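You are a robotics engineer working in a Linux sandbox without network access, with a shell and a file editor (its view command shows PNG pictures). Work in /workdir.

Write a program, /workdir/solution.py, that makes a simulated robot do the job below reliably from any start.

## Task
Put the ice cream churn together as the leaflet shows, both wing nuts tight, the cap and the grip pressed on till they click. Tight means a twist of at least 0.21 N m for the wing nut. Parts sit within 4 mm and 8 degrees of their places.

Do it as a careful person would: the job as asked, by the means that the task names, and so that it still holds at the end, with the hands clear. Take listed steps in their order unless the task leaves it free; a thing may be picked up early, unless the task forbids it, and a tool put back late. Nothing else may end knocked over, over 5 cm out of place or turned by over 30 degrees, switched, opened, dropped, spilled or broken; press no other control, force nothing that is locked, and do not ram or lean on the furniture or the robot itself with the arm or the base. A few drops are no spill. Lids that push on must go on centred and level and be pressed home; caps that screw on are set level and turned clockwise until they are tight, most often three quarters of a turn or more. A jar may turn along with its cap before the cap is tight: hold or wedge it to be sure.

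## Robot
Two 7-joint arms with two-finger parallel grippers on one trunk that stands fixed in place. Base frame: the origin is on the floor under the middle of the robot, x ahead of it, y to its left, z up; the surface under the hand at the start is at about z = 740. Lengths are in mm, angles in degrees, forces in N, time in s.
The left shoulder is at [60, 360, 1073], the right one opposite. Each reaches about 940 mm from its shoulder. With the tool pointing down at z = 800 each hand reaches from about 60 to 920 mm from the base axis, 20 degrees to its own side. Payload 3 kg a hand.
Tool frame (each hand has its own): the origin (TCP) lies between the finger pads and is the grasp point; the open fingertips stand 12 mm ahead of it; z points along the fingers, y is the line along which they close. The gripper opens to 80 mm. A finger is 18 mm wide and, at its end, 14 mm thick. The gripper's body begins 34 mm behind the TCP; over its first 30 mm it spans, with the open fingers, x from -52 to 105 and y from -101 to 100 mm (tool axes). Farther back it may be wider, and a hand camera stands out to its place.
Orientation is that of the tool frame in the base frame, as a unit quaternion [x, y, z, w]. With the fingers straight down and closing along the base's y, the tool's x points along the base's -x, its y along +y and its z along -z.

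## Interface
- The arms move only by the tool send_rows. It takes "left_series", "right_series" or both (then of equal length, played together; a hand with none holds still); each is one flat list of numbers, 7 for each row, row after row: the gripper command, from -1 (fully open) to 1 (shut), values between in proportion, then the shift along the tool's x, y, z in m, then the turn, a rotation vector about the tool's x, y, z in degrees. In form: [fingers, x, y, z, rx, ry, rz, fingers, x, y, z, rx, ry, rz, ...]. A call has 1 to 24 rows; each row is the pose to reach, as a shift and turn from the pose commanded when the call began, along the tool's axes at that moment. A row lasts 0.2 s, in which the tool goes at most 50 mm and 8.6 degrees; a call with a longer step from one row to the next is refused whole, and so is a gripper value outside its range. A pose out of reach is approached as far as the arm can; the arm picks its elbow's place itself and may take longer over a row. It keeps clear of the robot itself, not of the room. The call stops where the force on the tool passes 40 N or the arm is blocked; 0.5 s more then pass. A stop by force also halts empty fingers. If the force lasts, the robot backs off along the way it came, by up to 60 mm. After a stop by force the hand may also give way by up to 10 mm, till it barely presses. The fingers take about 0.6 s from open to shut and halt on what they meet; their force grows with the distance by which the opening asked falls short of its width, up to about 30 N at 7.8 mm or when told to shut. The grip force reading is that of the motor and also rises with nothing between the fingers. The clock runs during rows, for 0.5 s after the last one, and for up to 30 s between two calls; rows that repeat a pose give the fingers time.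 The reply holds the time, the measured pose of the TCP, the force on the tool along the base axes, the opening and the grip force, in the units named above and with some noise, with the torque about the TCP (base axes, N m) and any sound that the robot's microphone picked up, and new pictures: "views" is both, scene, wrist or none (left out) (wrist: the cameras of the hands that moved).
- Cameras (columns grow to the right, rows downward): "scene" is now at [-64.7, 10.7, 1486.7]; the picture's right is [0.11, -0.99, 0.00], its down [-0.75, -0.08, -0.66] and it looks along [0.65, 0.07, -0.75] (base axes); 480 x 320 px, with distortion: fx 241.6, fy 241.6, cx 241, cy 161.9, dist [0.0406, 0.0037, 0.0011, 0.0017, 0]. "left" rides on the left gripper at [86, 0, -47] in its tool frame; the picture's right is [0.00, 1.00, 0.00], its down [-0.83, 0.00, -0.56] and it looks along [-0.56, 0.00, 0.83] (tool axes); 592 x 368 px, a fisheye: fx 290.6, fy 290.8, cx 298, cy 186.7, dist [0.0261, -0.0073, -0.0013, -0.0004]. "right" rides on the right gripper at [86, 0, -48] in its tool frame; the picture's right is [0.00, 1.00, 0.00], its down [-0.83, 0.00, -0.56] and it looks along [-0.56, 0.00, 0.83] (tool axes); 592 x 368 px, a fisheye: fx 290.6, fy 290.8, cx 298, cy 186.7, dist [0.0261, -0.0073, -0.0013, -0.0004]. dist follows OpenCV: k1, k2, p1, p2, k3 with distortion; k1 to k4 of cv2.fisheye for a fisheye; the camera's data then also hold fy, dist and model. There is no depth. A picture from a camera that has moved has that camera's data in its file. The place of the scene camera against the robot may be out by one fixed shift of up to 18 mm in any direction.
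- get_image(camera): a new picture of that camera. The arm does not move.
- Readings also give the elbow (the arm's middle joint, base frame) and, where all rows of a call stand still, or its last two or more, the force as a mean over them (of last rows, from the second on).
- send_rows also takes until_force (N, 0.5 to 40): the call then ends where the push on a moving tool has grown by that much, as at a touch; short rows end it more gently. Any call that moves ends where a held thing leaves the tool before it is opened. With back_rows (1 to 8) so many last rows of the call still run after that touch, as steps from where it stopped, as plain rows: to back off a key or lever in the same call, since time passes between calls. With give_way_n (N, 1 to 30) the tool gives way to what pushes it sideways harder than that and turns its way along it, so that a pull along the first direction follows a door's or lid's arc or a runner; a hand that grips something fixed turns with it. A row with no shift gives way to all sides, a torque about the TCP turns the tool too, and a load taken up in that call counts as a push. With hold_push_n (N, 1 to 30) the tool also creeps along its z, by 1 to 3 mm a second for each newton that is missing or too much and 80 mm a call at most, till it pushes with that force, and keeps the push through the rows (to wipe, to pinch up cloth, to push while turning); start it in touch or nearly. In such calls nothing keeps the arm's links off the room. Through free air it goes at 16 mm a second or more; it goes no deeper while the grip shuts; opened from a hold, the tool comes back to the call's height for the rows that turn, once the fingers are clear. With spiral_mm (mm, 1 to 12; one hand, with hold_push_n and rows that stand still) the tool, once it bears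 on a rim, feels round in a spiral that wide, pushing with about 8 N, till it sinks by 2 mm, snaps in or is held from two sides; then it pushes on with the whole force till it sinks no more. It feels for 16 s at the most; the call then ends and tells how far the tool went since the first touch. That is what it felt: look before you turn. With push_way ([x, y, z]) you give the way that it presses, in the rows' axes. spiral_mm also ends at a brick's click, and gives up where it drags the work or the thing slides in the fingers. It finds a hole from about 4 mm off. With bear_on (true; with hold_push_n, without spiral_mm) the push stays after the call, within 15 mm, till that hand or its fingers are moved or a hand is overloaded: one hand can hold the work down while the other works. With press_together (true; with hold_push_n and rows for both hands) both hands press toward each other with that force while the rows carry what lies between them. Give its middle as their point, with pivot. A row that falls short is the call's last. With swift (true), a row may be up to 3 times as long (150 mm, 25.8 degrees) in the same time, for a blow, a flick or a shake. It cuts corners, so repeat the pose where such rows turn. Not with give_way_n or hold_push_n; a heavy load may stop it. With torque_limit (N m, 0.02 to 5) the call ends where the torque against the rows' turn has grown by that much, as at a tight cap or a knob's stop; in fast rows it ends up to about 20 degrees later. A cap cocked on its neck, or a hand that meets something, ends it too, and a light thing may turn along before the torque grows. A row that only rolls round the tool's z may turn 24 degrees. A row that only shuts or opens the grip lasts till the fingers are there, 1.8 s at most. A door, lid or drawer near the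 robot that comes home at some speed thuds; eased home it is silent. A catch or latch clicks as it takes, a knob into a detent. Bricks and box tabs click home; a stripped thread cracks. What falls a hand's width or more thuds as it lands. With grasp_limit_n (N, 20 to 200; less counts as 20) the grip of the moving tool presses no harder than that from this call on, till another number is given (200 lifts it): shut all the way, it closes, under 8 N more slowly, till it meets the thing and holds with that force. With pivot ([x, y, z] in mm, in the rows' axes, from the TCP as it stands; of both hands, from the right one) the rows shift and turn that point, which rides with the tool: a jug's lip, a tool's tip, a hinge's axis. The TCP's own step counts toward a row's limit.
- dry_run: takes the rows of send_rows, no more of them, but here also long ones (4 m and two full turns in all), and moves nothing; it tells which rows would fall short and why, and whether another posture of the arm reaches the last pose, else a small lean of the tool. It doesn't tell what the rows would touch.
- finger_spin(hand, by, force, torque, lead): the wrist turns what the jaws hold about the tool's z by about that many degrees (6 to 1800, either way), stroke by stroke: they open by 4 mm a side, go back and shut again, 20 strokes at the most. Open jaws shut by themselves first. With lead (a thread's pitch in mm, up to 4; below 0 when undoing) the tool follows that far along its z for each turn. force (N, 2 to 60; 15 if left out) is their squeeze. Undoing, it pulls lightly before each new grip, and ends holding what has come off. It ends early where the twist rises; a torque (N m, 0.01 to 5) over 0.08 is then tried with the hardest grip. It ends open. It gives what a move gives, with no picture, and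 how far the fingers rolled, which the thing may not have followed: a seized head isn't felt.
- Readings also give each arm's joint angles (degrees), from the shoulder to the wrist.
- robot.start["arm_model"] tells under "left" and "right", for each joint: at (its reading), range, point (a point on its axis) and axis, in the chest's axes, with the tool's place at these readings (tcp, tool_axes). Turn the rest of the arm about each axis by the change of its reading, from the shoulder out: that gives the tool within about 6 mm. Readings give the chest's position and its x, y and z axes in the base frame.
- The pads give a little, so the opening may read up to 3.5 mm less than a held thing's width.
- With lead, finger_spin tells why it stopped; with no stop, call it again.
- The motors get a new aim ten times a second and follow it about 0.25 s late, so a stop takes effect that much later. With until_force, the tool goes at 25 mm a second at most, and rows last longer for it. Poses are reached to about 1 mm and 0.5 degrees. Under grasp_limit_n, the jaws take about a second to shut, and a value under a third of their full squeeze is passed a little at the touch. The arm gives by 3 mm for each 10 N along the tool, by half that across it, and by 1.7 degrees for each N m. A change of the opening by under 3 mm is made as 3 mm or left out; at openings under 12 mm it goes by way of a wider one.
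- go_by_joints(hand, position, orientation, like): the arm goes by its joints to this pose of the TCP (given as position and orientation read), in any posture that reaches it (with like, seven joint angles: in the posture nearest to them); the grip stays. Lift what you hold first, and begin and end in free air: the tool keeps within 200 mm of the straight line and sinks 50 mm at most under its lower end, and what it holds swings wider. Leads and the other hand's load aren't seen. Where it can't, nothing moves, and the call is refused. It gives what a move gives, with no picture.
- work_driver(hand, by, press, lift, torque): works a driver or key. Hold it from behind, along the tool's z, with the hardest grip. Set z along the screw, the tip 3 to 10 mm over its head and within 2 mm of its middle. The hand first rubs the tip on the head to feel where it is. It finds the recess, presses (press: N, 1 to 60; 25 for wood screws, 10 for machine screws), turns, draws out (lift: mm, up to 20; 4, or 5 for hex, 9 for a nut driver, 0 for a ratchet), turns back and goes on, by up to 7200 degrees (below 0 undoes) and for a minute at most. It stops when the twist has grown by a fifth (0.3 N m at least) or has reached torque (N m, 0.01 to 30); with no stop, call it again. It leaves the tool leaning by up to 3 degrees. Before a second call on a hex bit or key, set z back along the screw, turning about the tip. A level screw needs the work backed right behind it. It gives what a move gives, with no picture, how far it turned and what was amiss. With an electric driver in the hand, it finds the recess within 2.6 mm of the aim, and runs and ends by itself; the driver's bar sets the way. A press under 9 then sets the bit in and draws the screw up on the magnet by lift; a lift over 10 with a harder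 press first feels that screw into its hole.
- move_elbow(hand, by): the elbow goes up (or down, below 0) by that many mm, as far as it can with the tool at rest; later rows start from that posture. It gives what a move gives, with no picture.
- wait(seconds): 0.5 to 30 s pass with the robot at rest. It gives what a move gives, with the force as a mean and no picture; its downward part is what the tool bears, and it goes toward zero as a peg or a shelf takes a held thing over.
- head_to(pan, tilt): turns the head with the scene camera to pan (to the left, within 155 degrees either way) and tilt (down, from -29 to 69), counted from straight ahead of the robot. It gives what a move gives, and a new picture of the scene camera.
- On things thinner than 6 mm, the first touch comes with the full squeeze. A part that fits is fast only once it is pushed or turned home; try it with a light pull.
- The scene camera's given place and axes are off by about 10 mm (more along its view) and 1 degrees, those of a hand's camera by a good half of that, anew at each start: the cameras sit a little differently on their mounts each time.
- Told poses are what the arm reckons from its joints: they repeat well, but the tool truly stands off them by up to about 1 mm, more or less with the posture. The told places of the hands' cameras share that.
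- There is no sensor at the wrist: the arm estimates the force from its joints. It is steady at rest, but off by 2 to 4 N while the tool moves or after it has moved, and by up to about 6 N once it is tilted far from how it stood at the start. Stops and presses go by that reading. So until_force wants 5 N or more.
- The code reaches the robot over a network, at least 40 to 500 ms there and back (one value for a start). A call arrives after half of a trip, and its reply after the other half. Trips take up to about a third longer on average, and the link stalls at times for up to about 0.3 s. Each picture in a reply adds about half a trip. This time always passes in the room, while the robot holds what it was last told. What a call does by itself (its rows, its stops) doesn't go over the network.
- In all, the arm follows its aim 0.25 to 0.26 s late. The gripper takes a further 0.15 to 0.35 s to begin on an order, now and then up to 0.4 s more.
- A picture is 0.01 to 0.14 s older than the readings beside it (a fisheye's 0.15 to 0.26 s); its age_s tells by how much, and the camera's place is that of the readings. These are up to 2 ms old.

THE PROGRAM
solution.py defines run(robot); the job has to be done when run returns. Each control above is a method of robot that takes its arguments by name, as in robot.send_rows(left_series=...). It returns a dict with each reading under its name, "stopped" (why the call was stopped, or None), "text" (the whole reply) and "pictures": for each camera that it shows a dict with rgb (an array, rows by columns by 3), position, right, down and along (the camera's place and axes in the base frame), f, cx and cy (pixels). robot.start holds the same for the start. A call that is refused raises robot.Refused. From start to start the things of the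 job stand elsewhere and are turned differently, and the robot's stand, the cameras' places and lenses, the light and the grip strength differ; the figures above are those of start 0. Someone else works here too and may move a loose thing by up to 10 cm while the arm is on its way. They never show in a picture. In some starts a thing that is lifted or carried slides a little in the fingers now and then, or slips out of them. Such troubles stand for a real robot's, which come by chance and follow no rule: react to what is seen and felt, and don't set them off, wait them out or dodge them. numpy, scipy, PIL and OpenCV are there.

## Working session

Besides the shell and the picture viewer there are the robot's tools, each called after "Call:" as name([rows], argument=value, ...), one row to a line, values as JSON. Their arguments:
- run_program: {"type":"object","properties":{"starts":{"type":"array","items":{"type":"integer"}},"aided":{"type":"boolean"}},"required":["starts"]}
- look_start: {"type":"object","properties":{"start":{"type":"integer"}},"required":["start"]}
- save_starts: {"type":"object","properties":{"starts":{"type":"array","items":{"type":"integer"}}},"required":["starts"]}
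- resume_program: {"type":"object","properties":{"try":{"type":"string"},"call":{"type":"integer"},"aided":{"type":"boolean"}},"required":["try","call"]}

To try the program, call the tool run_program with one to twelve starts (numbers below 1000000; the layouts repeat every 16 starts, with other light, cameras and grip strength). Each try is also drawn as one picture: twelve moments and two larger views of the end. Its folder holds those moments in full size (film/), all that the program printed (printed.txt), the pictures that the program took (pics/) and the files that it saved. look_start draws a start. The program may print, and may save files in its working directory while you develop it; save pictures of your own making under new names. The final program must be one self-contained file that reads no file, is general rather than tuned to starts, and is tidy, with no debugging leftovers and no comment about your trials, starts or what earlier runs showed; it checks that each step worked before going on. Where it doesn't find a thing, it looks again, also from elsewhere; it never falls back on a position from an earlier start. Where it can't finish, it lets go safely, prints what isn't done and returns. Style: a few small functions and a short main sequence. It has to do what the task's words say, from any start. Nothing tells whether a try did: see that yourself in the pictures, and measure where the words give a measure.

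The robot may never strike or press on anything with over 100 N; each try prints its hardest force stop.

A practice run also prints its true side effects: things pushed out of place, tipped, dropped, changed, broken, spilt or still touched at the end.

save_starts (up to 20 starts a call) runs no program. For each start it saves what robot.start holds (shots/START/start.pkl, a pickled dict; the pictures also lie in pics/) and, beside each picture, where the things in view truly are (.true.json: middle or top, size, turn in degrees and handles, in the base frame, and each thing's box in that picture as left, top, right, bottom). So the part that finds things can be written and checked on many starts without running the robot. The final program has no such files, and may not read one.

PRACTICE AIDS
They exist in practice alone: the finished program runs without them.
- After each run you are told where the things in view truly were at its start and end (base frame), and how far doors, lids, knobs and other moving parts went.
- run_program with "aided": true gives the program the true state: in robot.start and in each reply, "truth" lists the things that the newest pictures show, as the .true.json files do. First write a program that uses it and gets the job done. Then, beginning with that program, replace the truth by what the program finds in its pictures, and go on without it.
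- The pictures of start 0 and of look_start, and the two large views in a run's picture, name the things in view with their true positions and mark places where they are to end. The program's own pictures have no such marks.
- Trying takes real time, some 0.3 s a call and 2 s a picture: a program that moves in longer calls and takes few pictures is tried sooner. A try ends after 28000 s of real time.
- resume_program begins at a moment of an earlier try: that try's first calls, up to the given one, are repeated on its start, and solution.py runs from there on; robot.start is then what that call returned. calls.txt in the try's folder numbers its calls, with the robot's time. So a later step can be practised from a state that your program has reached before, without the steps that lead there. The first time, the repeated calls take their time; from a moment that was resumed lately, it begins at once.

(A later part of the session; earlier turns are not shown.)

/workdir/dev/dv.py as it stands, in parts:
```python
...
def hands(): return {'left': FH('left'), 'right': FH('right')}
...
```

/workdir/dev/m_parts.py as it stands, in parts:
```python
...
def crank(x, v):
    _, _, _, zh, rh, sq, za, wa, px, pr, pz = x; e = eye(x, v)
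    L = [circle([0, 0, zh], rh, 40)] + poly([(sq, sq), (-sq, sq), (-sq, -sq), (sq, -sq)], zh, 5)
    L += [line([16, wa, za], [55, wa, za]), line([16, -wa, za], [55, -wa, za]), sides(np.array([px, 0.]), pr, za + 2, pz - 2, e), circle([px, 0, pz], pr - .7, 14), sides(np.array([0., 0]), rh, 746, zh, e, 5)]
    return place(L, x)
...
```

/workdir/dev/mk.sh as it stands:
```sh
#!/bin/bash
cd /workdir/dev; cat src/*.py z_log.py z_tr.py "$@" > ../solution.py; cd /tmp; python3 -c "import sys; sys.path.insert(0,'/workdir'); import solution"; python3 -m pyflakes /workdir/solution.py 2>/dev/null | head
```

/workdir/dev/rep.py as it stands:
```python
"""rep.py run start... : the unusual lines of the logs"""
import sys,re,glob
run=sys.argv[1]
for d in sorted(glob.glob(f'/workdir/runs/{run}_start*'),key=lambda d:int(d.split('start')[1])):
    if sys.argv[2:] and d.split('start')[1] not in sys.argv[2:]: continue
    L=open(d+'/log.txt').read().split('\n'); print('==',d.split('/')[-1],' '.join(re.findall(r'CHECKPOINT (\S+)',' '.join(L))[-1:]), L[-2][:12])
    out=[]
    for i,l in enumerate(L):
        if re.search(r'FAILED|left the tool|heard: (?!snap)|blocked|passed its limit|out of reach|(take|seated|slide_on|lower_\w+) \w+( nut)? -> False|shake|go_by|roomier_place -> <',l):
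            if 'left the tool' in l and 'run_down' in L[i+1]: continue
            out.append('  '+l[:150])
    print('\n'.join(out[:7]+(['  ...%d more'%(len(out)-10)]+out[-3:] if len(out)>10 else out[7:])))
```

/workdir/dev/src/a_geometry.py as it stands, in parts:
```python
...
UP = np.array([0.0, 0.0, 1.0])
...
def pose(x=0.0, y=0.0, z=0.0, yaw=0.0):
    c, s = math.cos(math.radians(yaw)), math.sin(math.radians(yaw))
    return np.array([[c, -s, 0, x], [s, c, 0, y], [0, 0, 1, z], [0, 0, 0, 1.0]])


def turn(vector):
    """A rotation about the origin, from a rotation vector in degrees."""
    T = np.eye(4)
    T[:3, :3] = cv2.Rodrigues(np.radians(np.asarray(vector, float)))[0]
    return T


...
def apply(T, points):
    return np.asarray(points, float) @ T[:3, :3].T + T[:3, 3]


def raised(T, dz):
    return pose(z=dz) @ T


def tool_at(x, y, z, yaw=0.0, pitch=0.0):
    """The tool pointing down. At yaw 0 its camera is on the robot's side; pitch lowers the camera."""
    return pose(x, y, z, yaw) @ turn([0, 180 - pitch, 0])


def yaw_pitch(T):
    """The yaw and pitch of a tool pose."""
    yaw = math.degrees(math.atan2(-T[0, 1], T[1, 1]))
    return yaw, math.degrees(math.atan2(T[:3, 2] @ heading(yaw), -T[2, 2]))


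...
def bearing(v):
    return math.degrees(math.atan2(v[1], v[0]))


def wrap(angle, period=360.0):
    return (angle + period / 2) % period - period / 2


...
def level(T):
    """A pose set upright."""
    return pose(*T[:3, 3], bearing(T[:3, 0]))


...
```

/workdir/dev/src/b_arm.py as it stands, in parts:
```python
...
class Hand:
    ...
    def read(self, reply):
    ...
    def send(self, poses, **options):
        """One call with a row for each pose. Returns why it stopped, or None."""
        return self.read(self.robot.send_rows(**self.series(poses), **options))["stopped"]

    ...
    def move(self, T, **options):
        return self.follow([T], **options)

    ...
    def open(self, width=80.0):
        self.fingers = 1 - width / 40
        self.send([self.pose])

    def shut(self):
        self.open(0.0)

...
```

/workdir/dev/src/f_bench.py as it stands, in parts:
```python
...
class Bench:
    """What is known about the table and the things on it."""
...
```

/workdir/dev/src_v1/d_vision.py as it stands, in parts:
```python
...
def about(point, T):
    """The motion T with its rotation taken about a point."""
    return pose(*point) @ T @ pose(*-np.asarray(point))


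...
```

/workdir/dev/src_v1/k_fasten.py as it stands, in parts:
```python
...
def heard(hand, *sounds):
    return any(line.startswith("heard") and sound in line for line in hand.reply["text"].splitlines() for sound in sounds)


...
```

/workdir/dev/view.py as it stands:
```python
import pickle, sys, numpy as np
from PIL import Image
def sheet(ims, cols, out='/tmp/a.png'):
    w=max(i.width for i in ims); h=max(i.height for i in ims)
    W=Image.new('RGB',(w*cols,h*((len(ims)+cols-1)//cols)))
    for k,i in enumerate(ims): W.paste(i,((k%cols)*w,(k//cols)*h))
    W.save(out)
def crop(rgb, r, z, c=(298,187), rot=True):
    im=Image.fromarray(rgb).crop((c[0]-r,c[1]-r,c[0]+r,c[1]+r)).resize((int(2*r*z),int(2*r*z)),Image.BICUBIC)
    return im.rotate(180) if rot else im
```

```bash
cd /workdir/dev; cat dv.py; ls /workdir/runs | tail -15; cat /workdir/runs/024_start26/printed.txt; cat t_plan.py par.sh
```

```text
import pickle, time, glob, sys, os, json
from PIL import Image
from view import sheet
for f in sorted(glob.glob('/workdir/dev/src/[a-y]_*.py')): exec(compile(open(f).read(), f, 'exec'))
np.set_printoptions(precision=2, suppress=True, linewidth=200)
class FH:
    def __init__(s, side): s.side = side; s.mount = np.zeros(6); s.load = None; s.table_tint = None
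def mkview(d, H):
    h = H[d['side']]; h.pose = d['pose']; h.width = d['width']; h.load = None
    v = View(d['pic'], h)
    if h.table_tint is None:
        t = v.tint()[0][v.open_mask() > 0]; h.table_tint = complex(np.median(t.real), np.median(t.imag))
    return v
def hands(): return {'left': FH('left'), 'right': FH('right')}
NAMES = {'churn tub': 'tub', 'cream can': 'can', 'churn dasher': 'dasher', 'can lid': 'lid', 'churn yoke': 'yoke', 'bearing bush': 'bush', 'churn crank': 'crank', 'wing nut': 'nut', 'shaft cap': 'cap', 'crank grip': 'grip'}
def shape_of(n): return globals()[n.upper()]
def true_pose(t):
    n = NAMES[t['name']]; S = shape_of(n)
    R = pose(yaw=t['yaw']) @ (turn([0, -t['tilt'], 0]) if n == 'grip' else turn([t['tilt'], 0, 0]))
    return pose(*(np.array(t['centre']) - R[:3, :3] @ S.middle + (0.5 * UP if n in ('can', 'cap', 'grip') else 0))) @ R
def truth_of(s):
    tr = {}
    for f in glob.glob(f'/workdir/shots/{s}/pics/*.true.json'):
        j = json.load(open(f))
        for t in (j if isinstance(j, list) else j['things']):
            if t['name'] in NAMES: tr[(t['name'], tuple(t['centre']))] = t
    return list(tr.values())
def overlay(v, items, z=400, pad=10, others=(), box=None):
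    uv = np.concatenate([v.edges(S, T, others)[1] for S, T in items] + [np.zeros((0, 2))])
    if box is None:
        if not len(uv): return Image.new('RGB', (z, z))
        lo = np.maximum(uv.min(0) - pad, 0).astype(int); hi = np.minimum(uv.max(0) + pad, [592, 368]).astype(int)
    else: lo, hi = np.array(box[:2]), np.array(box[2:])
    im = v.rgb[lo[1]:hi[1], lo[0]:hi[0]]; k = z / max(im.shape[:2])
    im = cv2.resize(im, None, fx=k, fy=k, interpolation=cv2.INTER_CUBIC)
    for p in (uv - lo + 0.5) * k - 0.5: cv2.circle(im, (int(p[0] * 16), int(p[1] * 16)), 16, (255, 0, 255), -1, cv2.LINE_AA, 4)
    return Image.fromarray(im).rotate(180)
def load8(s, run='008', mounts=True):
    o = pickle.load(open(f'/workdir/runs/{run}_start{s}/over.pkl', 'rb')); H = hands()
    over = [mkview(d, H) for d in o['over']]; cal = [mkview(d, H) for d in o['cal']]
    if mounts:
        for k, m in pickle.load(open('/workdir/dev/mounts.pkl', 'rb'))[s].items(): H[k].mount = m
    return o, H, over, cal
def close13():
    c = pickle.load(open('/workdir/runs/004_start13/close.pkl', 'rb')); st = pickle.load(open('/workdir/shots/13/start.pkl', 'rb'))
    H = hands(); H['right'].mount = np.array([-0.72, -1.13, -5.48, 0.02, -0.18, -0.31])
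    if os.path.exists('/workdir/dev/m13.npy'): H['left'].mount = np.load('/workdir/dev/m13.npy')
    def told(p):
        T = np.eye(4); T[:3, :3] = np.array([p['right'], p['down'], p['along']]).T; T[:3, 3] = p['position']; return T
    cam = {}
    for s in H:
        T = np.eye(4); T[:3, :3] = Rotation.from_quat(st[s + '_orientation']).as_matrix(); T[:3, 3] = st[s + '_position']
        cam[s] = inverse(T) @ told(st['pictures'][s]); mkview(dict(side=s, pic=st['pictures'][s], pose=T, width=80), H)
    V = {}
    for k, ps in c.items():
        side = 'left' if k in ('dasher', 'dasher_b', 'lid', 'bush', 'nut') else 'right'
        V[k] = [mkview(dict(side=side, pic=p, pose=told(p) @ inverse(cam[side]), width=80), H) for p in ps]
    V['dasher'] += V.pop('dasher_b'); V['bush'] = V['bush'][:1]
    P = {}
    for t in truth_of(13):
        if NAMES[t['name']] != 'nut' or t['centre'][0] > 700: P[NAMES[t['name']]] = true_pose(t)
    return H, V, P
class FakeRobot:
    def __init__(s, start): s.start = pickle.load(open(f'/workdir/shots/{start}/start.pkl', 'rb'))
def true_bench(s):
    b = Bench(FakeRobot(s)); nuts = list(b.nuts)
    tr = truth_of(s)
    if s < 12:
        o, H, over, cal = load8(s); tr = o['truth']
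    for t in tr:
        n = NAMES.get(t['name'])
        if n is None: continue
        p = nuts.pop(0) if n == 'nut' else getattr(b, n); p.pose = true_pose(t)
        if n == 'grip': p.pose = p.pose @ pose(yaw=90 if (p.pose @ pose(yaw=90))[2, 1] > 0 else -90)
    if s < 12: b.map_table(over + cal)
    return b
class LP: pass
def load_run(run, numbers=None):
    """the views that a dev run saved, with the last calibration"""
    fs = sorted(glob.glob(f'/workdir/runs/{run}/v*.pkl')); H = hands(); V = {}
    last = pickle.load(open(fs[-1], 'rb'))['state']; b = Bench(FakeRobot(0))
    for h, m, t in zip(H.values(), last['mount'], last['tint']): h.mount, h.table_tint = m, t
    for f in fs:
        k = int(f[-7:-4])
        if numbers is not None and k not in numbers: continue
        d = pickle.load(open(f, 'rb')); d['pic']['rgb'] = cv2.imdecode(d['pic']['rgb'], 1); v = mkview(d, H)
        v.d = d; v.poses = [p for p, _ in d['state']['parts']]
        if d['load'] is not None: v.load = [(b.parts[d['load']].shape, v.poses[d['load']])]
        V[k] = v
    return V, H, b
022_start5
022_start8
023_start0
023_start11
023_start2
023_start5
024_start16
024_start17
024_start19
024_start20
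024_start22
024_start23
024_start25
024_start26
025_start3
the wing nut is out of reach
from dv import *
for s in map(int,sys.argv[1:]):
    b=true_bench(s); line=f'{s}:'; t0=time.time()
    T=roomier_place(b,leaflet(b))
    if T is not None: line+=f' TUB{(T-b.tub.pose)[:2,3].round()} t{time.time()-t0:.0f}'; b.tub.pose=T
    for st in leaflet(b):
        part=st.part; goals=[level(st.host.pose@pose(st.x,0,st.z+10*(part is b.lid),y)) for y in st.yaws]
        line+=f' {part.name.split()[-1]}'
        for k in range(5):
            try: tr,final=Planner(b,part).next_move(goals,st.looks[0],5 if part.shape is NUT else 90)
            except Failed: line+=' FAIL'; break
            line+='[%s%d%s:%d]'%(tr.hand.side[0],round(yaw_pitch(part.pose@tr.tool)[1]),'' if final else '>%d'%lean(tr.goal),tr.cost-2*lean(tr.goal))
            part.pose=settled(tr.goal)
            if final: break
        part.pose=st.host.pose@pose(st.x,0,st.z)
    print(line,'t%.0f'%(time.time()-t0),flush=True)
#!/bin/bash
# par.sh script a b c ... : splits the arguments over two processes
s=$1; shift; n=$(( ($# + 1) / 2 ))
export OMP_NUM_THREADS=1 OPENBLAS_NUM_THREADS=1
python3 $s "${@:1:$n}" > /tmp/o1 2>&1 &
python3 $s "${@:$((n+1))}" > /tmp/o2 2>&1; wait; cat /tmp/o1 /tmp/o2
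```

```bash
cd /workdir/runs; ls 024_start26 | grep -v '^v[0-9]' ; head -c 1500 024_start26/calls.txt; cd /workdir/dev; python3 rep.py 024; cat e15.py
```

```text
calls.txt
cp_can4.pkl
cp_dasher9.pkl
cp_lid1.pkl
cp_nut5.pkl
cp_survey.pkl
cp_yoke2.pkl
film
film.png
log.txt
pics
printed.txt
solution.py
1 4.2 s send_rows
2 6.8 s send_rows
3 7.8 s send_rows
4 11.1 s send_rows
5 12.1 s send_rows
6 15.6 s send_rows
7 16.7 s send_rows
8 20.1 s send_rows
9 21.1 s send_rows
10 26.6 s send_rows
11 27.8 s send_rows
12 28.9 s send_rows
13 32.3 s send_rows
14 33.3 s send_rows
15 36.4 s send_rows
16 37.4 s send_rows
17 47.1 s send_rows
18 51.8 s send_rows
19 52.8 s send_rows
20 56.1 s send_rows
21 57.1 s send_rows
22 62.1 s send_rows
23 63.1 s send_rows
24 66.6 s send_rows
25 67.7 s send_rows
26 73.2 s send_rows
27 74.5 s send_rows
28 75.5 s send_rows
29 79.0 s send_rows
30 80.0 s send_rows
31 82.7 s send_rows
32 83.7 s send_rows
33 113.2 s send_rows
34 114.2 s send_rows
35 117.6 s send_rows
36 118.6 s send_rows
37 121.7 s send_rows
38 122.7 s send_rows
39 124.6 s send_rows
40 126.0 s send_rows
41 127.0 s send_rows
42 133.4 s send_rows
43 134.7 s send_rows
44 135.8 s send_rows
45 140.3 s send_rows
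46 141.4 s send_rows
47 145.6 s send_rows
48 146.7 s send_rows
49 149.0 s send_rows
50 150.4 s send_rows
51 151.6 s send_rows
52 153.1 s send_rows
53 155.7 s send_rows
54 157.1 s send_rows
55 158.4 s send_rows
56 159.4 s send_rows
57 162.7 s send_rows
58 163.7 s send_rows
59 170.9 s send_rows
60 172.3 s send_rows
61 176.9 s send_rows
62 177.9 s send_rows
63 181.7 s send_rows
64 182.7 s send_rows
65 186.0 s send_rows
66 187.1 s send_rows
67 189.4 s send_rows
68 190.8 s send_rows
69 191.9 s send_rows
70 198.5 s send_rows
71 200.3 s send_rows
72 201.4 s send_rows
73 204.2 s send_rows
74 205.3 s == 024_start16 yoke2 707 #320 v89
  321 #130 v44 take yoke -> False w 56.60
  330 #133 v45 take yoke -> False w 56.60
  707 #320 v89 seated left -> False
== 024_start17 grip7 1418 #667 v1
  455 #191 v61    > send_rows  right hand out of reach, approached as far as the arm can: row 2 (row 2: the arm is stretched; short by 18.0 mm and 0.0 d
  763 #349 v94    > send_rows  right hand out of reach, approached as far as the arm can: row 2 (row 2: the arm is stretched; short by 21.0 mm and 0.0 d
  1001 #482 v119 take bush -> False w 44.50
  1008 #484 v120 take bush -> False w 44.50
  1314 #613 v155    > send_rows  left hand out of reach, approached as far as the arm can: row 11 (row 11: the arm is stretched; short by 1.0 mm and 7.0
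  1318 #614 v155    > send_rows  left hand out of reach, approached as far as the arm can: row 1 (row 1: the arm is stretched; short by 1.0 mm and 6.0 d
  1320 #615 v155    > send_rows  left hand out of reach, approached as far as the arm can: row 5 (row 5: the arm is stretched; short by 40.0 mm and 0.0 
  1405 #656 v163    > send_rows  heard: pop F [-2.6 -2.6  9.4] z 956.50
== 024_start19 yoke2 478 #190 v64
  72 #30 v13 roomier_place -> <715.3 253.3 740.0 y-84.9 l0.0>
  159 #53 v20 take can -> False w 16.30
  159 #54 v20    > send_rows  left hand out of reach, approached as far as the arm can: row 8 (row 8: the arm is stretched; short by 2.0 mm and 7.0 degr
  176 #55 v20    > send_rows  left hand out of reach, approached as far as the arm can: row 1 (row 1: the arm is stretched; short by 11.0 mm and 0.0 deg
  188 #58 v21 take can -> False w 16.30
  246 #71 v26 take can -> False w 80.00
  478 #190 v64 fetch FAILED the wing nut is out of reach
== 024_start20 grip7 1284 #645 v1
  372 #159 v53 take wing nut -> False w 46.00
  392 #161 v54 take wing nut -> False w 35.10
  1180 #590 v155 take grip -> False w 37.70
  1277 #640 v167    > send_rows  heard: pop F [-3.5 -3.7 12.8] z 956.60
== 024_start22 grip7 1502 #637 v1
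  1487 #628 v159    > send_rows  heard: pop F [-0.4 -5.8 13.1] z 957.00
== 024_start23 nut5 978 #425 v11
  711 #335 v91    > send_rows in row 18 (right hand): the held thing left the tool  F [ 0.6 -0.3  0.5] z 793.20
  716 #335 v91 set_down FAILED the wing nut slipped out of the fingers
  716 #335 v91 fetch FAILED the wing nut slipped out of the fingers
  780 #353 v97    > send_rows in row 5 (right hand): the held thing left the tool  F [-1.6  1.4  1.2] z 787.60
  783 #353 v97 set_down FAILED the wing nut slipped out of the fingers
  783 #353 v97 fetch FAILED the wing nut slipped out of the fingers
  907 #395 v109    > send_rows  right hand out of reach, approached as far as the arm can: row 1 (row 1: joint 1, 2 at its end (1 is at the shoulder); s
== 024_start25 survey 266 #96 v36 
  80 #31 v13 roomier_place -> <630.6 83.6 740.0 y173.6 l0.0>
  154 #53 v20 take can -> False w 15.60
  158 #55 v21 take can -> False w 15.60
  206 #74 v29    > send_rows  left hand out of reach, approached as far as the arm can: row 7 (row 7: the arm is stretched; short by 18.0 mm and 4.0 deg
  245 #89 v34    > send_rows  right hand out of reach, approached as far as the arm can: row 7 (row 7: the arm is stretched; short by 15.0 mm and 3.0 de
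  266 #96 v36 find FAILED the can was not found
  266 #96 v36 find_again FAILED the can was not found
  266 #96 v36 approach FAILED the can was not found
  266 #96 v36 take FAILED the can was not found
  266 #96 v36 fetch FAILED the can was not found
== 024_start26 nut5 1063 #420 v1
  721 #310 v82 take wing nut -> False w 45.60
  749 #313 v83 take wing nut -> False w 45.60
  852 #346 v93    > send_rows in row 1 (right hand): the arm was blocked (forearm on something outside) the right forearm leant on something, up to 46 N
  859 #348 v93    > send_rows in row 16 (right hand): the arm was blocked (forearm on something outside) the right forearm leant on something, up to 47 
  865 #350 v93    > send_rows  right hand out of reach, approached as far as the arm can: row 2 (row 2: the arm is stretched; short by 16.0 mm and 0.0 d
  883 #354 v94 take wing nut -> False w 44.90
  900 #358 v94    > send_rows  right hand out of reach, approached as far as the arm can: row 13 (row 13: joint 1 at its end (1 is at the shoulder); sho
  ...5 more
  1036 #406 v107    > send_rows  heard: thud|hardest press of base, trunk or arm so far: 47 N|stops so far: 3 F [ 0.3  0.8 -2. ] z 911.00
  1049 #414 v110 regrip FAILED the wing nut is not on its stud
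  1059 #418 v112 fetch FAILED the wing nut is out of reach
def J(h, tag):
    q = h.chain.solve(h.pose); e = h.chain.forward(q)[1][3] if q is not None else 0
    log(tag, h.joints.round(), 'plain', q if q is None else q.round(), 'elbow off', (np.array(h.reply[h.side + '_elbow']) - e).round())
def run(robot):
    b = Bench(robot); b.walls = np.array([[2000., 0, 0]]); h = b.hands[1]
    for fix in (0, 1):
      for (x, y), pick, put in (((593, -167), (120, 30), (30, -50)), ((700, -300), (130, 30), (10, -50)), ((680, -400), (-80, 30), (0, -50))):
        travel(b, h, parked(h)); J(h, 'parked')
        T = tool_at(x, y, 800, *pick)
        travel(b, h, backed(T, 100)); J(h, 'hover')
        if fix: h.read(b.robot.move_elbow(hand='right', by=200)); J(h, ' elbow')
        h.move(T); J(h, 'grasp')
        travel(b, h, tool_at(x, y, 830, *put)); J(h, 'put')
        if fix: h.read(b.robot.move_elbow(hand='right', by=200)); J(h, ' elbow')
        h.move(backed(h.pose, 100)); J(h, 'back')
      h.move(raised(h.pose, 1100 - h.pose[2, 3])); h.unwind(parked(h))
```

```bash
cd /workdir/runs; for d in 023_start2 024_start17 024_start20 024_start22; do echo == $d; grep -A200 'CHECKPOINT crank' $d/log.txt | grep -E 'press|heard|inspect|seated|slide_on|CHECK' | sed -e 's/^[0-9]* #\([0-9]*\) v[0-9]* */\1 /' | cut -c1-150 | awk '/press z/{printf "%s:%s ", $4, $NF; next}{print}' ; done
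```

```text
== 023_start2
548 CHECKPOINT crank3 real 1219
568 slide_on right -> True off 0.64 0.78 2.2 [-1.8  1.6  5.2]
949.1:1.5] 949.1:3.5] 949.1:5.3] 949.0:6.1] 949.0:8.8] 949.0:10.2] 948.9:12.6] 948.9:13.9] 948.9:15.9] 948.8:17.6] 948.8:19.6] 948.8:21.5] 948.7:23.4] 948.6:25.5] 948.6:25.4] 588 > send_rows  heard: snap F [-5.  -3.1 28.1] z 947.70
947.7:28.1] 589 press_home right cap -> None
592 inspect right cap -> 0.78 <522.0 14.5 918.6 y24.1 l0.4> tub <520.3 14.4 740.2 y174.6 l0.0> <521.0 13.6 758.2 y174.1 l0.0> <522.2 14.4 900.8 y174.6
592 seated right -> True
592 CHECKPOINT cap10 real 1334
629 slide_on right -> True off -0.47 0.47 -0.7 [-0.6  1.4  2.9]
959.2:2.7] 959.0:4.4] 958.7:6.2] 958.6:6.5] 958.2:8.5] 958.1:10.4] 957.9:12.1] 641 > send_rows  heard: snap F [-4.3  0.6 13. ] z 957.20
957.2:] 642 press_home right grip -> None
645 inspect right grip -> 0.73 <463.2 18.6 906.1 y24.5 l2.6> tub <520.4 14.2 739.9 y174.6 l0.0> <521.2 13.4 757.9 y174.1 l0.0> <521.3 14.2 901.1 y175.
645 seated right -> True
645 CHECKPOINT grip7 real 1482
== 024_start17
540 CHECKPOINT crank3 real 1671
562 slide_on right -> True off 0.63 0.65 2.6 [ 0.5  2.9 -1.8]
948.8:-0.3] 948.8:1.6] 948.8:3.2] 948.7:4.9] 948.7:6.6] 948.7:8.7] 948.6:9.6] 948.6:9.5] 948.6:11.9] 948.5:13.3] 948.5:] 948.5:16.3] 948.6:18.1] 948.5:19.5] 581 > send_rows  heard: snap F [-1.4 -0.2 19.8] z 947.40
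947.4:19.8] 582 press_home right cap -> None
585 inspect right cap -> 0.72 <631.8 99.7 918.1 y20.1 l0.8> tub <631.0 100.2 739.8 y-102.1 l0.0> <631.0 99.1 757.8 y-99.9 l0.0> <631.7 99.7 899.9 y-10
585 seated right -> True
585 CHECKPOINT cap10 real 1788
645 slide_on left -> True off -0.07 -0.01 -0.1 [-0.9 -2.8  4. ]
958.7:] 958.5:4.5] 958.3:6.7] 958.1:8.5] 957.8:9.6] 957.6:9.6] 656 > send_rows  heard: pop F [-2.6 -2.6  9.4] z 956.50
956.5:9.4] 956.4:] 956.2:10.7] 956.0:11.6] 955.7:13.5] 955.1:15.5] 954.9:16.8] 663 > send_rows  heard: snap F [-2.2 -5.5 18.6] z 953.90
953.9:18.6] 664 press_home left grip -> None
667 inspect left grip -> 0.66 <621.7 42.6 904.4 y137.7 l3.4> tub <632.3 99.6 740.0 y-101.6 l0.0> <632.3 98.6 758.0 y-99.4 l0.0> <633.1 100.6 900.3 y-1
667 seated left -> True
667 CHECKPOINT grip7 real 2047
== 024_start20
524 CHECKPOINT crank3 real 1482
546 slide_on right -> True off 0.21 0.58 2.4 [-0.9  0.2  0.8]
949.2:2.1] 949.2:] 949.2:5.8] 949.1:7.7] 949.1:9.4] 949.1:] 949.0:12.8] 949.0:14.2] 948.9:15.9] 948.9:17.3] 948.9:19.1] 948.7:20.9] 563 > send_rows  heard: snap F [-3.6 -1.6 21.5] z 948.10
948.1:21.5] 564 press_home right cap -> None
567 inspect right cap -> 0.74 <559.8 14.3 918.3 y39.9 l0.5> tub <559.0 14.5 740.1 y-111.6 l0.0> <559.1 13.0 758.1 y-110.1 l0.0> <559.5 13.9 900.4 y-11
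567 seated right -> True
567 CHECKPOINT cap10 real 1585
628 slide_on right -> True off 0.77 -0.35 -0.0 [-1.2 -0.4  1.9]
959.1:1.4] 958.9:3.3] 958.8:5.9] 958.7:7.7] 958.5:10.7] 958.4:10.6] 957.7:13.1] 640 > send_rows  heard: pop F [-3.5 -3.7 12.8] z 956.60
956.6:12.8] 641 > send_rows  heard: snap F [-2.  -2.9 11.8] z 956.60
956.6:11.8] 642 > send_rows  heard: snap F [-1.2  1.1 -0.8] z 979.10
642 press_home right grip -> None
645 inspect right grip -> 0.65 <538.3 -40.3 906.1 y-141.2 l2.0> tub <559.0 14.8 739.8 y-111.2 l0.0> <559.1 13.2 757.8 y-109.7 l0.0> <559.6 13.7 901.9 
645 seated right -> True
645 CHECKPOINT grip7 real 1840
== 024_start22
536 CHECKPOINT crank3 real 1691
557 slide_on left -> True off 0.16 -0.32 2.1 [0.1 0.6 1.4]
949.2:2.3] 949.2:4.1] 949.1:5.7] 949.1:7.1] 949.0:8.7] 949.1:10.4] 949.1:11.8] 949.0:13.4] 949.0:15.1] 571 > send_rows  heard: snap F [-1.6  1.7 15.4] z 948.10
948.1:15.4] 572 press_home left cap -> None
575 inspect left cap -> 0.78 <617.8 -78.6 919.0 y-62.2 l0.6> tub <617.8 -80.2 740.0 y-90.2 l0.0> <617.5 -78.8 758.0 y-92.2 l0.0> <617.6 -78.4 901.2 y-
575 seated left -> True
575 CHECKPOINT cap10 real 1812
616 slide_on right -> True off 0.39 -0.31 -0.3 [ 0.2 -3.   3.6]
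959.3:2.9] 959.0:4.7] 958.6:7.2] 958.4:8.2] 958.3:8.9] 958.2:10.7] 958.0:12.4] 628 > send_rows  heard: pop F [-0.4 -5.8 13.1] z 957.00
957.0:13.1] 956.5:14.6] 956.0:] 955.9:17.1] 955.5:19.3] 633 > send_rows  heard: snap F [ 0.5 -7.3 19.4] z 955.20
955.2:19.4] 634 press_home right grip -> None
637 inspect right grip -> 0.56 <617.1 -134.6 905.7 y28.9 l2.9> tub <618.0 -77.5 740.1 y-90.1 l0.0> <617.6 -76.2 758.1 y-92.1 l0.0> <618.0 -76.2 901.2 
637 seated right -> True
637 CHECKPOINT grip7 real 1993
```

```bash
cd /workdir/runs; grep -A12 'slide_on left -> True off -0.07' 024_start17/log.txt | cut -c1-160 | head -8; sed -n '644,650p' 024_start17/calls.txt; cat ../dev/e14.py | head -30; ls 024_start17/v16*
```

```text
1392 #645 v163 slide_on left -> True off -0.07 -0.01 -0.1 [-0.9 -2.8  4. ]
1395 #649 v163    > send_rows in row 15 (left hand): the force on the tool changed by as much as was asked  F [-1.7 -2.3 -0.4] z 958.80
1400 #650 v163   press z 958.7 [-0.8 -2.2  2. ]
1401 #651 v163   press z 958.5 [-1.4 -0.9  4.5]
1402 #652 v163   press z 958.3 [-1.3 -0.9  6.7]
1403 #653 v163   press z 958.1 [-1.2 -2.1  8.5]
1404 #654 v163   press z 957.8 [-1.8 -2.3  9.6]
1405 #655 v163   press z 957.6 [-1.  -1.9  9.6]
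644 1386.5 s send_rows
645 1391.5 s send_rows
646 1392.7 s send_rows
647 1393.7 s send_rows
648 1395.0 s send_rows
649 1398.7 s send_rows
650 1399.7 s send_rows
def run(robot):
    b = Bench(robot); h = b.hands[0]; c = np.array([483.2, 131.6, 890]); y = yaw_pitch(h.pose)[0]; z = 912.3; extra = 0
    for k in range(6):
        h.open(46); spin(h, c, -180, 22.5); h.move(tool_at(*c[:2], z - 0.5 * k, yaw_pitch(h.pose)[0]))
        if k == 0: spin(h, c, -30); spin(h, c, 30)
        h.shut(); line = []
        for i in range(15):
            spin(h, c, 12, 6, dz=-12 / 360); line.append(int(round(h.torque[2] * 100)))
            if abs(h.torque[2]) > 0.4: extra += 1; log('  F', h.force, h.width, h.torque * 100); tr(h)
            if extra > 4: break
        log(k, line); tr(h)
        if extra > 4: break
    h.open(46); tr(h)
024_start17/v160.pkl
024_start17/v161.pkl
024_start17/v162.pkl
024_start17/v163.pkl
024_start17/v164.pkl
024_start17/v165.pkl
```

```bash
cd /workdir/dev; cat > e16.py <<'EOF'
def from_view(robot, path):
    b = Bench(robot); c = pickle.load(open('/workdir/runs/' + path + '.pkl', 'rb'))['state']
    for p, (T, f) in zip(b.parts, c['parts']): p.pose, p.fitted = T, f
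    for h, m, t in zip(b.hands, c['mount'], c['tint']): h.mount, h.table_tint = m, t
    b.walls = np.array([[2000., 0, 0]])
    return b
def P(h, out, z0):
    s = [l[7:] for l in h.reply['text'].splitlines() if l.startswith('heard')]
    print('dz %.1f out %.1f Fz %.1f Fout %.1f w %.1f' % (h.pose[2, 3] - z0[2], (h.pose[:3, 3] - z0) @ out, h.force[2], h.force @ out, h.width), *s)
def run(robot):
    b = from_view(robot, '024_start17/v163'); h = b.hands[0]; h.fingers = 1.0
    out = level(b.crank.pose)[:3, 0]; z0 = h.pose[:3, 3].copy()
    print('tool yaw vs crank', wrap(yaw_pitch(h.pose)[0] - bearing(out)), yaw_pitch(h.pose)[1])
    for k in range(16):
        h.send([raised(h.pose, -0.5), raised(h.pose, -1)]); P(h, out, z0)
        if heard(h, 'snap') or h.force[2] > 34: break
    h.open(40); h.move(raised(h.pose, 50))
EOF
./mk.sh e16.py
```

```text
(no output)
```

Call:
resume_program(try="024_start17", call=645)

```text
start 17: the program ran to its end; ended at 1411 s after 18 calls; force stops 0; side effects: none; picture: runs/026_start17/film.png
truly, at the start (base frame, mm): churn tub middle [626.0, 102.0, 822.0], turned -90.0 degrees; cream can middle [689.0, 321.0, 792.0], turned -168.0 degrees; churn dasher middle [775.0, 468.0, 824.0], turned -63.0 degrees; can lid middle [525.0, 304.0, 752.0], turned 95.0 degrees; churn yoke middle [502.0, -129.0, 746.0], turned -45.0 degrees; bearing bush middle [475.0, 156.0, 750.0], turned -13.0 degrees; churn crank middle [614.0, -287.0, 759.0], turned -11.0 degrees; wing nut middle [766.0, -139.0, 746.0], turned 83.0 degrees; wing nut middle [715.0, -74.0, 746.0], turned 106.0 degrees; shaft cap middle [727.0, -225.0, 748.0], turned -30.0 degrees; crank grip middle [870.0, -275.0, 752.0], turned 155.0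 degrees; leaflet middle [904.0, 175.0, 873.0], turned -86.0 degrees
truly, at the end (base frame, mm): churn tub middle [633.0, 99.0, 822.0], turned -102.0 degrees; cream can middle [634.0, 100.0, 806.0], turned -180.0 degrees; churn dasher middle [634.0, 101.0, 842.0], turned -103.0 degrees; can lid middle [634.0, 100.0, 865.0], turned 83.0 degrees; churn yoke middle [633.0, 99.0, 886.0], turned -102.0 degrees; bearing bush middle [634.0, 99.0, 890.0], turned -20.0 degrees; churn crank middle [628.0, 72.0, 918.0], turned -103.0 degrees; wing nut middle [613.0, 6.0, 902.0], turned 178.0 degrees; wing nut middle [653.0, 192.0, 902.0], turned -153.0 degrees; shaft cap middle [635.0, 100.0, 929.0], turned -11.0 degrees; crank grip middle [622.0, 42.0, 927.0], turned -114.0 degrees; leaflet middle [904.0, 175.0, 873.0], turned -86.0 degrees
tool yaw vs crank 45.09640155835558 -1.722097698657769
dz -0.2 out 0.1 Fz 4.5 Fout 2.7 w 24.6
dz -0.7 out 0.6 Fz 5.8 Fout 1.5 w 24.6
dz -0.8 out 0.5 Fz 6.8 Fout 1.9 w 24.6
dz -1.1 out 0.8 Fz 9.1 Fout 2.1 w 24.6
dz -1.3 out 1.3 Fz 10.7 Fout 2.4 w 24.6
dz -1.4 out 1.3 Fz 12.2 Fout 3.6 w 24.6
dz -2.2 out 1.4 Fz 12.9 Fout 3.8 w 24.6 pop
dz -2.4 out 1.4 Fz 15.0 Fout 2.7 w 24.6
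dz -2.7 out 1.6 Fz 15.3 Fout 3.5 w 24.6
dz -2.7 out 1.7 Fz 15.3 Fout 4.0 w 24.6
dz -2.9 out 1.8 Fz 17.5 Fout 4.5 w 24.6
dz -3.7 out 2.6 Fz 19.2 Fout 4.1 w 24.6
dz -3.8 out 2.7 Fz 19.0 Fout 4.3 w 24.6
dz -4.1 out 3.0 Fz 20.5 Fout 3.9 w 24.6
dz -4.8 out 3.0 Fz 23.1 Fout 4.8 w 24.6
dz -5.1 out 3.2 Fz 23.3 Fout 4.6 w 24.6
```

```bash
cd /workdir/dev; python3 - <<'EOF'
s=open('e16.py').read()
s=s[:s.index('def run')]
open('e_x2.py','w').write(s)
open('e17.py','w').write('''
def run(robot):
    b = from_view(robot, '024_start17/v163'); h = b.hands[0]; h.fingers = 1.0
    out = level(b.crank.pose)[:3, 0]; top = apply(b.crank.pose, [58, 0, 48]) - OFF * out
    yaw = yaw_pitch(h.pose)[0]; yaw += wrap(bearing(out) + YAW - yaw, 180)
    h.open(40); h.move(raised(h.pose, 50)); h.fingers = 1.0
    h.move(tool_at(*top[:2], top[2] + 30, yaw)); h.shut()
    h.move(tool_at(*top[:2], top[2] + 8, yaw), step=1.5, until_force=6); z0 = h.pose[:3, 3].copy()
    for k in range(20):
        h.send([pose(*(-UP - RATIO * out) * s) @ h.pose for s in (0.5, 1)]); P(h, out, z0)
        if heard(h, 'snap') or h.force[2] > 34: break
    h.move(raised(h.pose, 30)); P(h, out, z0)
''')
EOF
echo "OFF, RATIO, YAW = 0, 0.6, 90" > e_p.py; ./mk.sh e_x2.py e_p.py e17.py
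```

```text
(no output)
```

Call:
resume_program(try="024_start17", call=645)

```text
start 17: the program ran to its end; ended at 1416 s after 21 calls; force stops 0; side effects: none; picture: runs/027_start17/film.png
truly, at the start (base frame, mm): churn tub middle [626.0, 102.0, 822.0], turned -90.0 degrees; cream can middle [689.0, 321.0, 792.0], turned -168.0 degrees; churn dasher middle [775.0, 468.0, 824.0], turned -63.0 degrees; can lid middle [525.0, 304.0, 752.0], turned 95.0 degrees; churn yoke middle [502.0, -129.0, 746.0], turned -45.0 degrees; bearing bush middle [475.0, 156.0, 750.0], turned -13.0 degrees; churn crank middle [614.0, -287.0, 759.0], turned -11.0 degrees; wing nut middle [766.0, -139.0, 746.0], turned 83.0 degrees; wing nut middle [715.0, -74.0, 746.0], turned 106.0 degrees; shaft cap middle [727.0, -225.0, 748.0], turned -30.0 degrees; crank grip middle [870.0, -275.0, 752.0], turned 155.0 degrees; leaflet middle [904.0, 175.0, 873.0], turned -86.0 degrees
truly, at the end (base frame, mm): churn tub middle [633.0, 99.0, 822.0], turned -102.0 degrees; cream can middle [634.0, 100.0, 806.0], turned -180.0 degrees; can lid middle [634.0, 100.0, 865.0], turned 83.0 degrees; churn yoke middle [633.0, 99.0, 886.0], turned -102.0 degrees; bearing bush middle [634.0, 99.0, 890.0], turned -17.0 degrees; churn crank middle [629.0, 72.0, 918.0], turned -101.0 degrees; wing nut middle [613.0, 6.0, 902.0], turned 178.0 degrees; wing nut middle [653.0, 192.0, 902.0], turned -153.0 degrees; shaft cap middle [634.0, 99.0, 927.0], turned -8.0 degrees; crank grip middle [623.0, 42.0, 926.0], turned -117.0 degrees; leaflet middle [904.0, 175.0, 873.0], turned -86.0 degrees
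dz -0.1 out -0.3 Fz 4.2 Fout 1.9 w 0.0
dz -0.1 out -0.6 Fz 4.4 Fout 2.1 w 0.0
dz -0.1 out -1.1 Fz 6.4 Fout 3.6 w 0.0
dz -0.2 out -1.2 Fz 7.5 Fout 4.5 w 0.0
dz -0.4 out -1.1 Fz 9.2 Fout 4.1 w 0.0
dz -0.5 out -1.1 Fz 11.2 Fout 5.7 w 0.0
dz -0.7 out -1.2 Fz 11.9 Fout 7.8 w 0.0
dz -0.7 out -1.2 Fz 13.7 Fout 8.1 w 0.0
dz -0.7 out -1.2 Fz 15.2 Fout 8.5 w 0.0
dz -0.8 out -1.2 Fz 16.8 Fout 8.6 w 0.0
dz -0.8 out -1.4 Fz 17.2 Fout 10.1 w 0.0
dz -1.0 out -1.7 Fz 18.9 Fout 10.1 w 0.0
dz -1.0 out -1.8 Fz 20.6 Fout 12.2 w 0.0
dz -2.1 out -0.6 Fz 22.2 Fout 13.2 w 0.0
dz -2.5 out -0.8 Fz 23.2 Fout 16.5 w 0.0 snap, pop
dz 14.1 out -8.9 Fz -0.8 Fout 0.7 w 0.0
```

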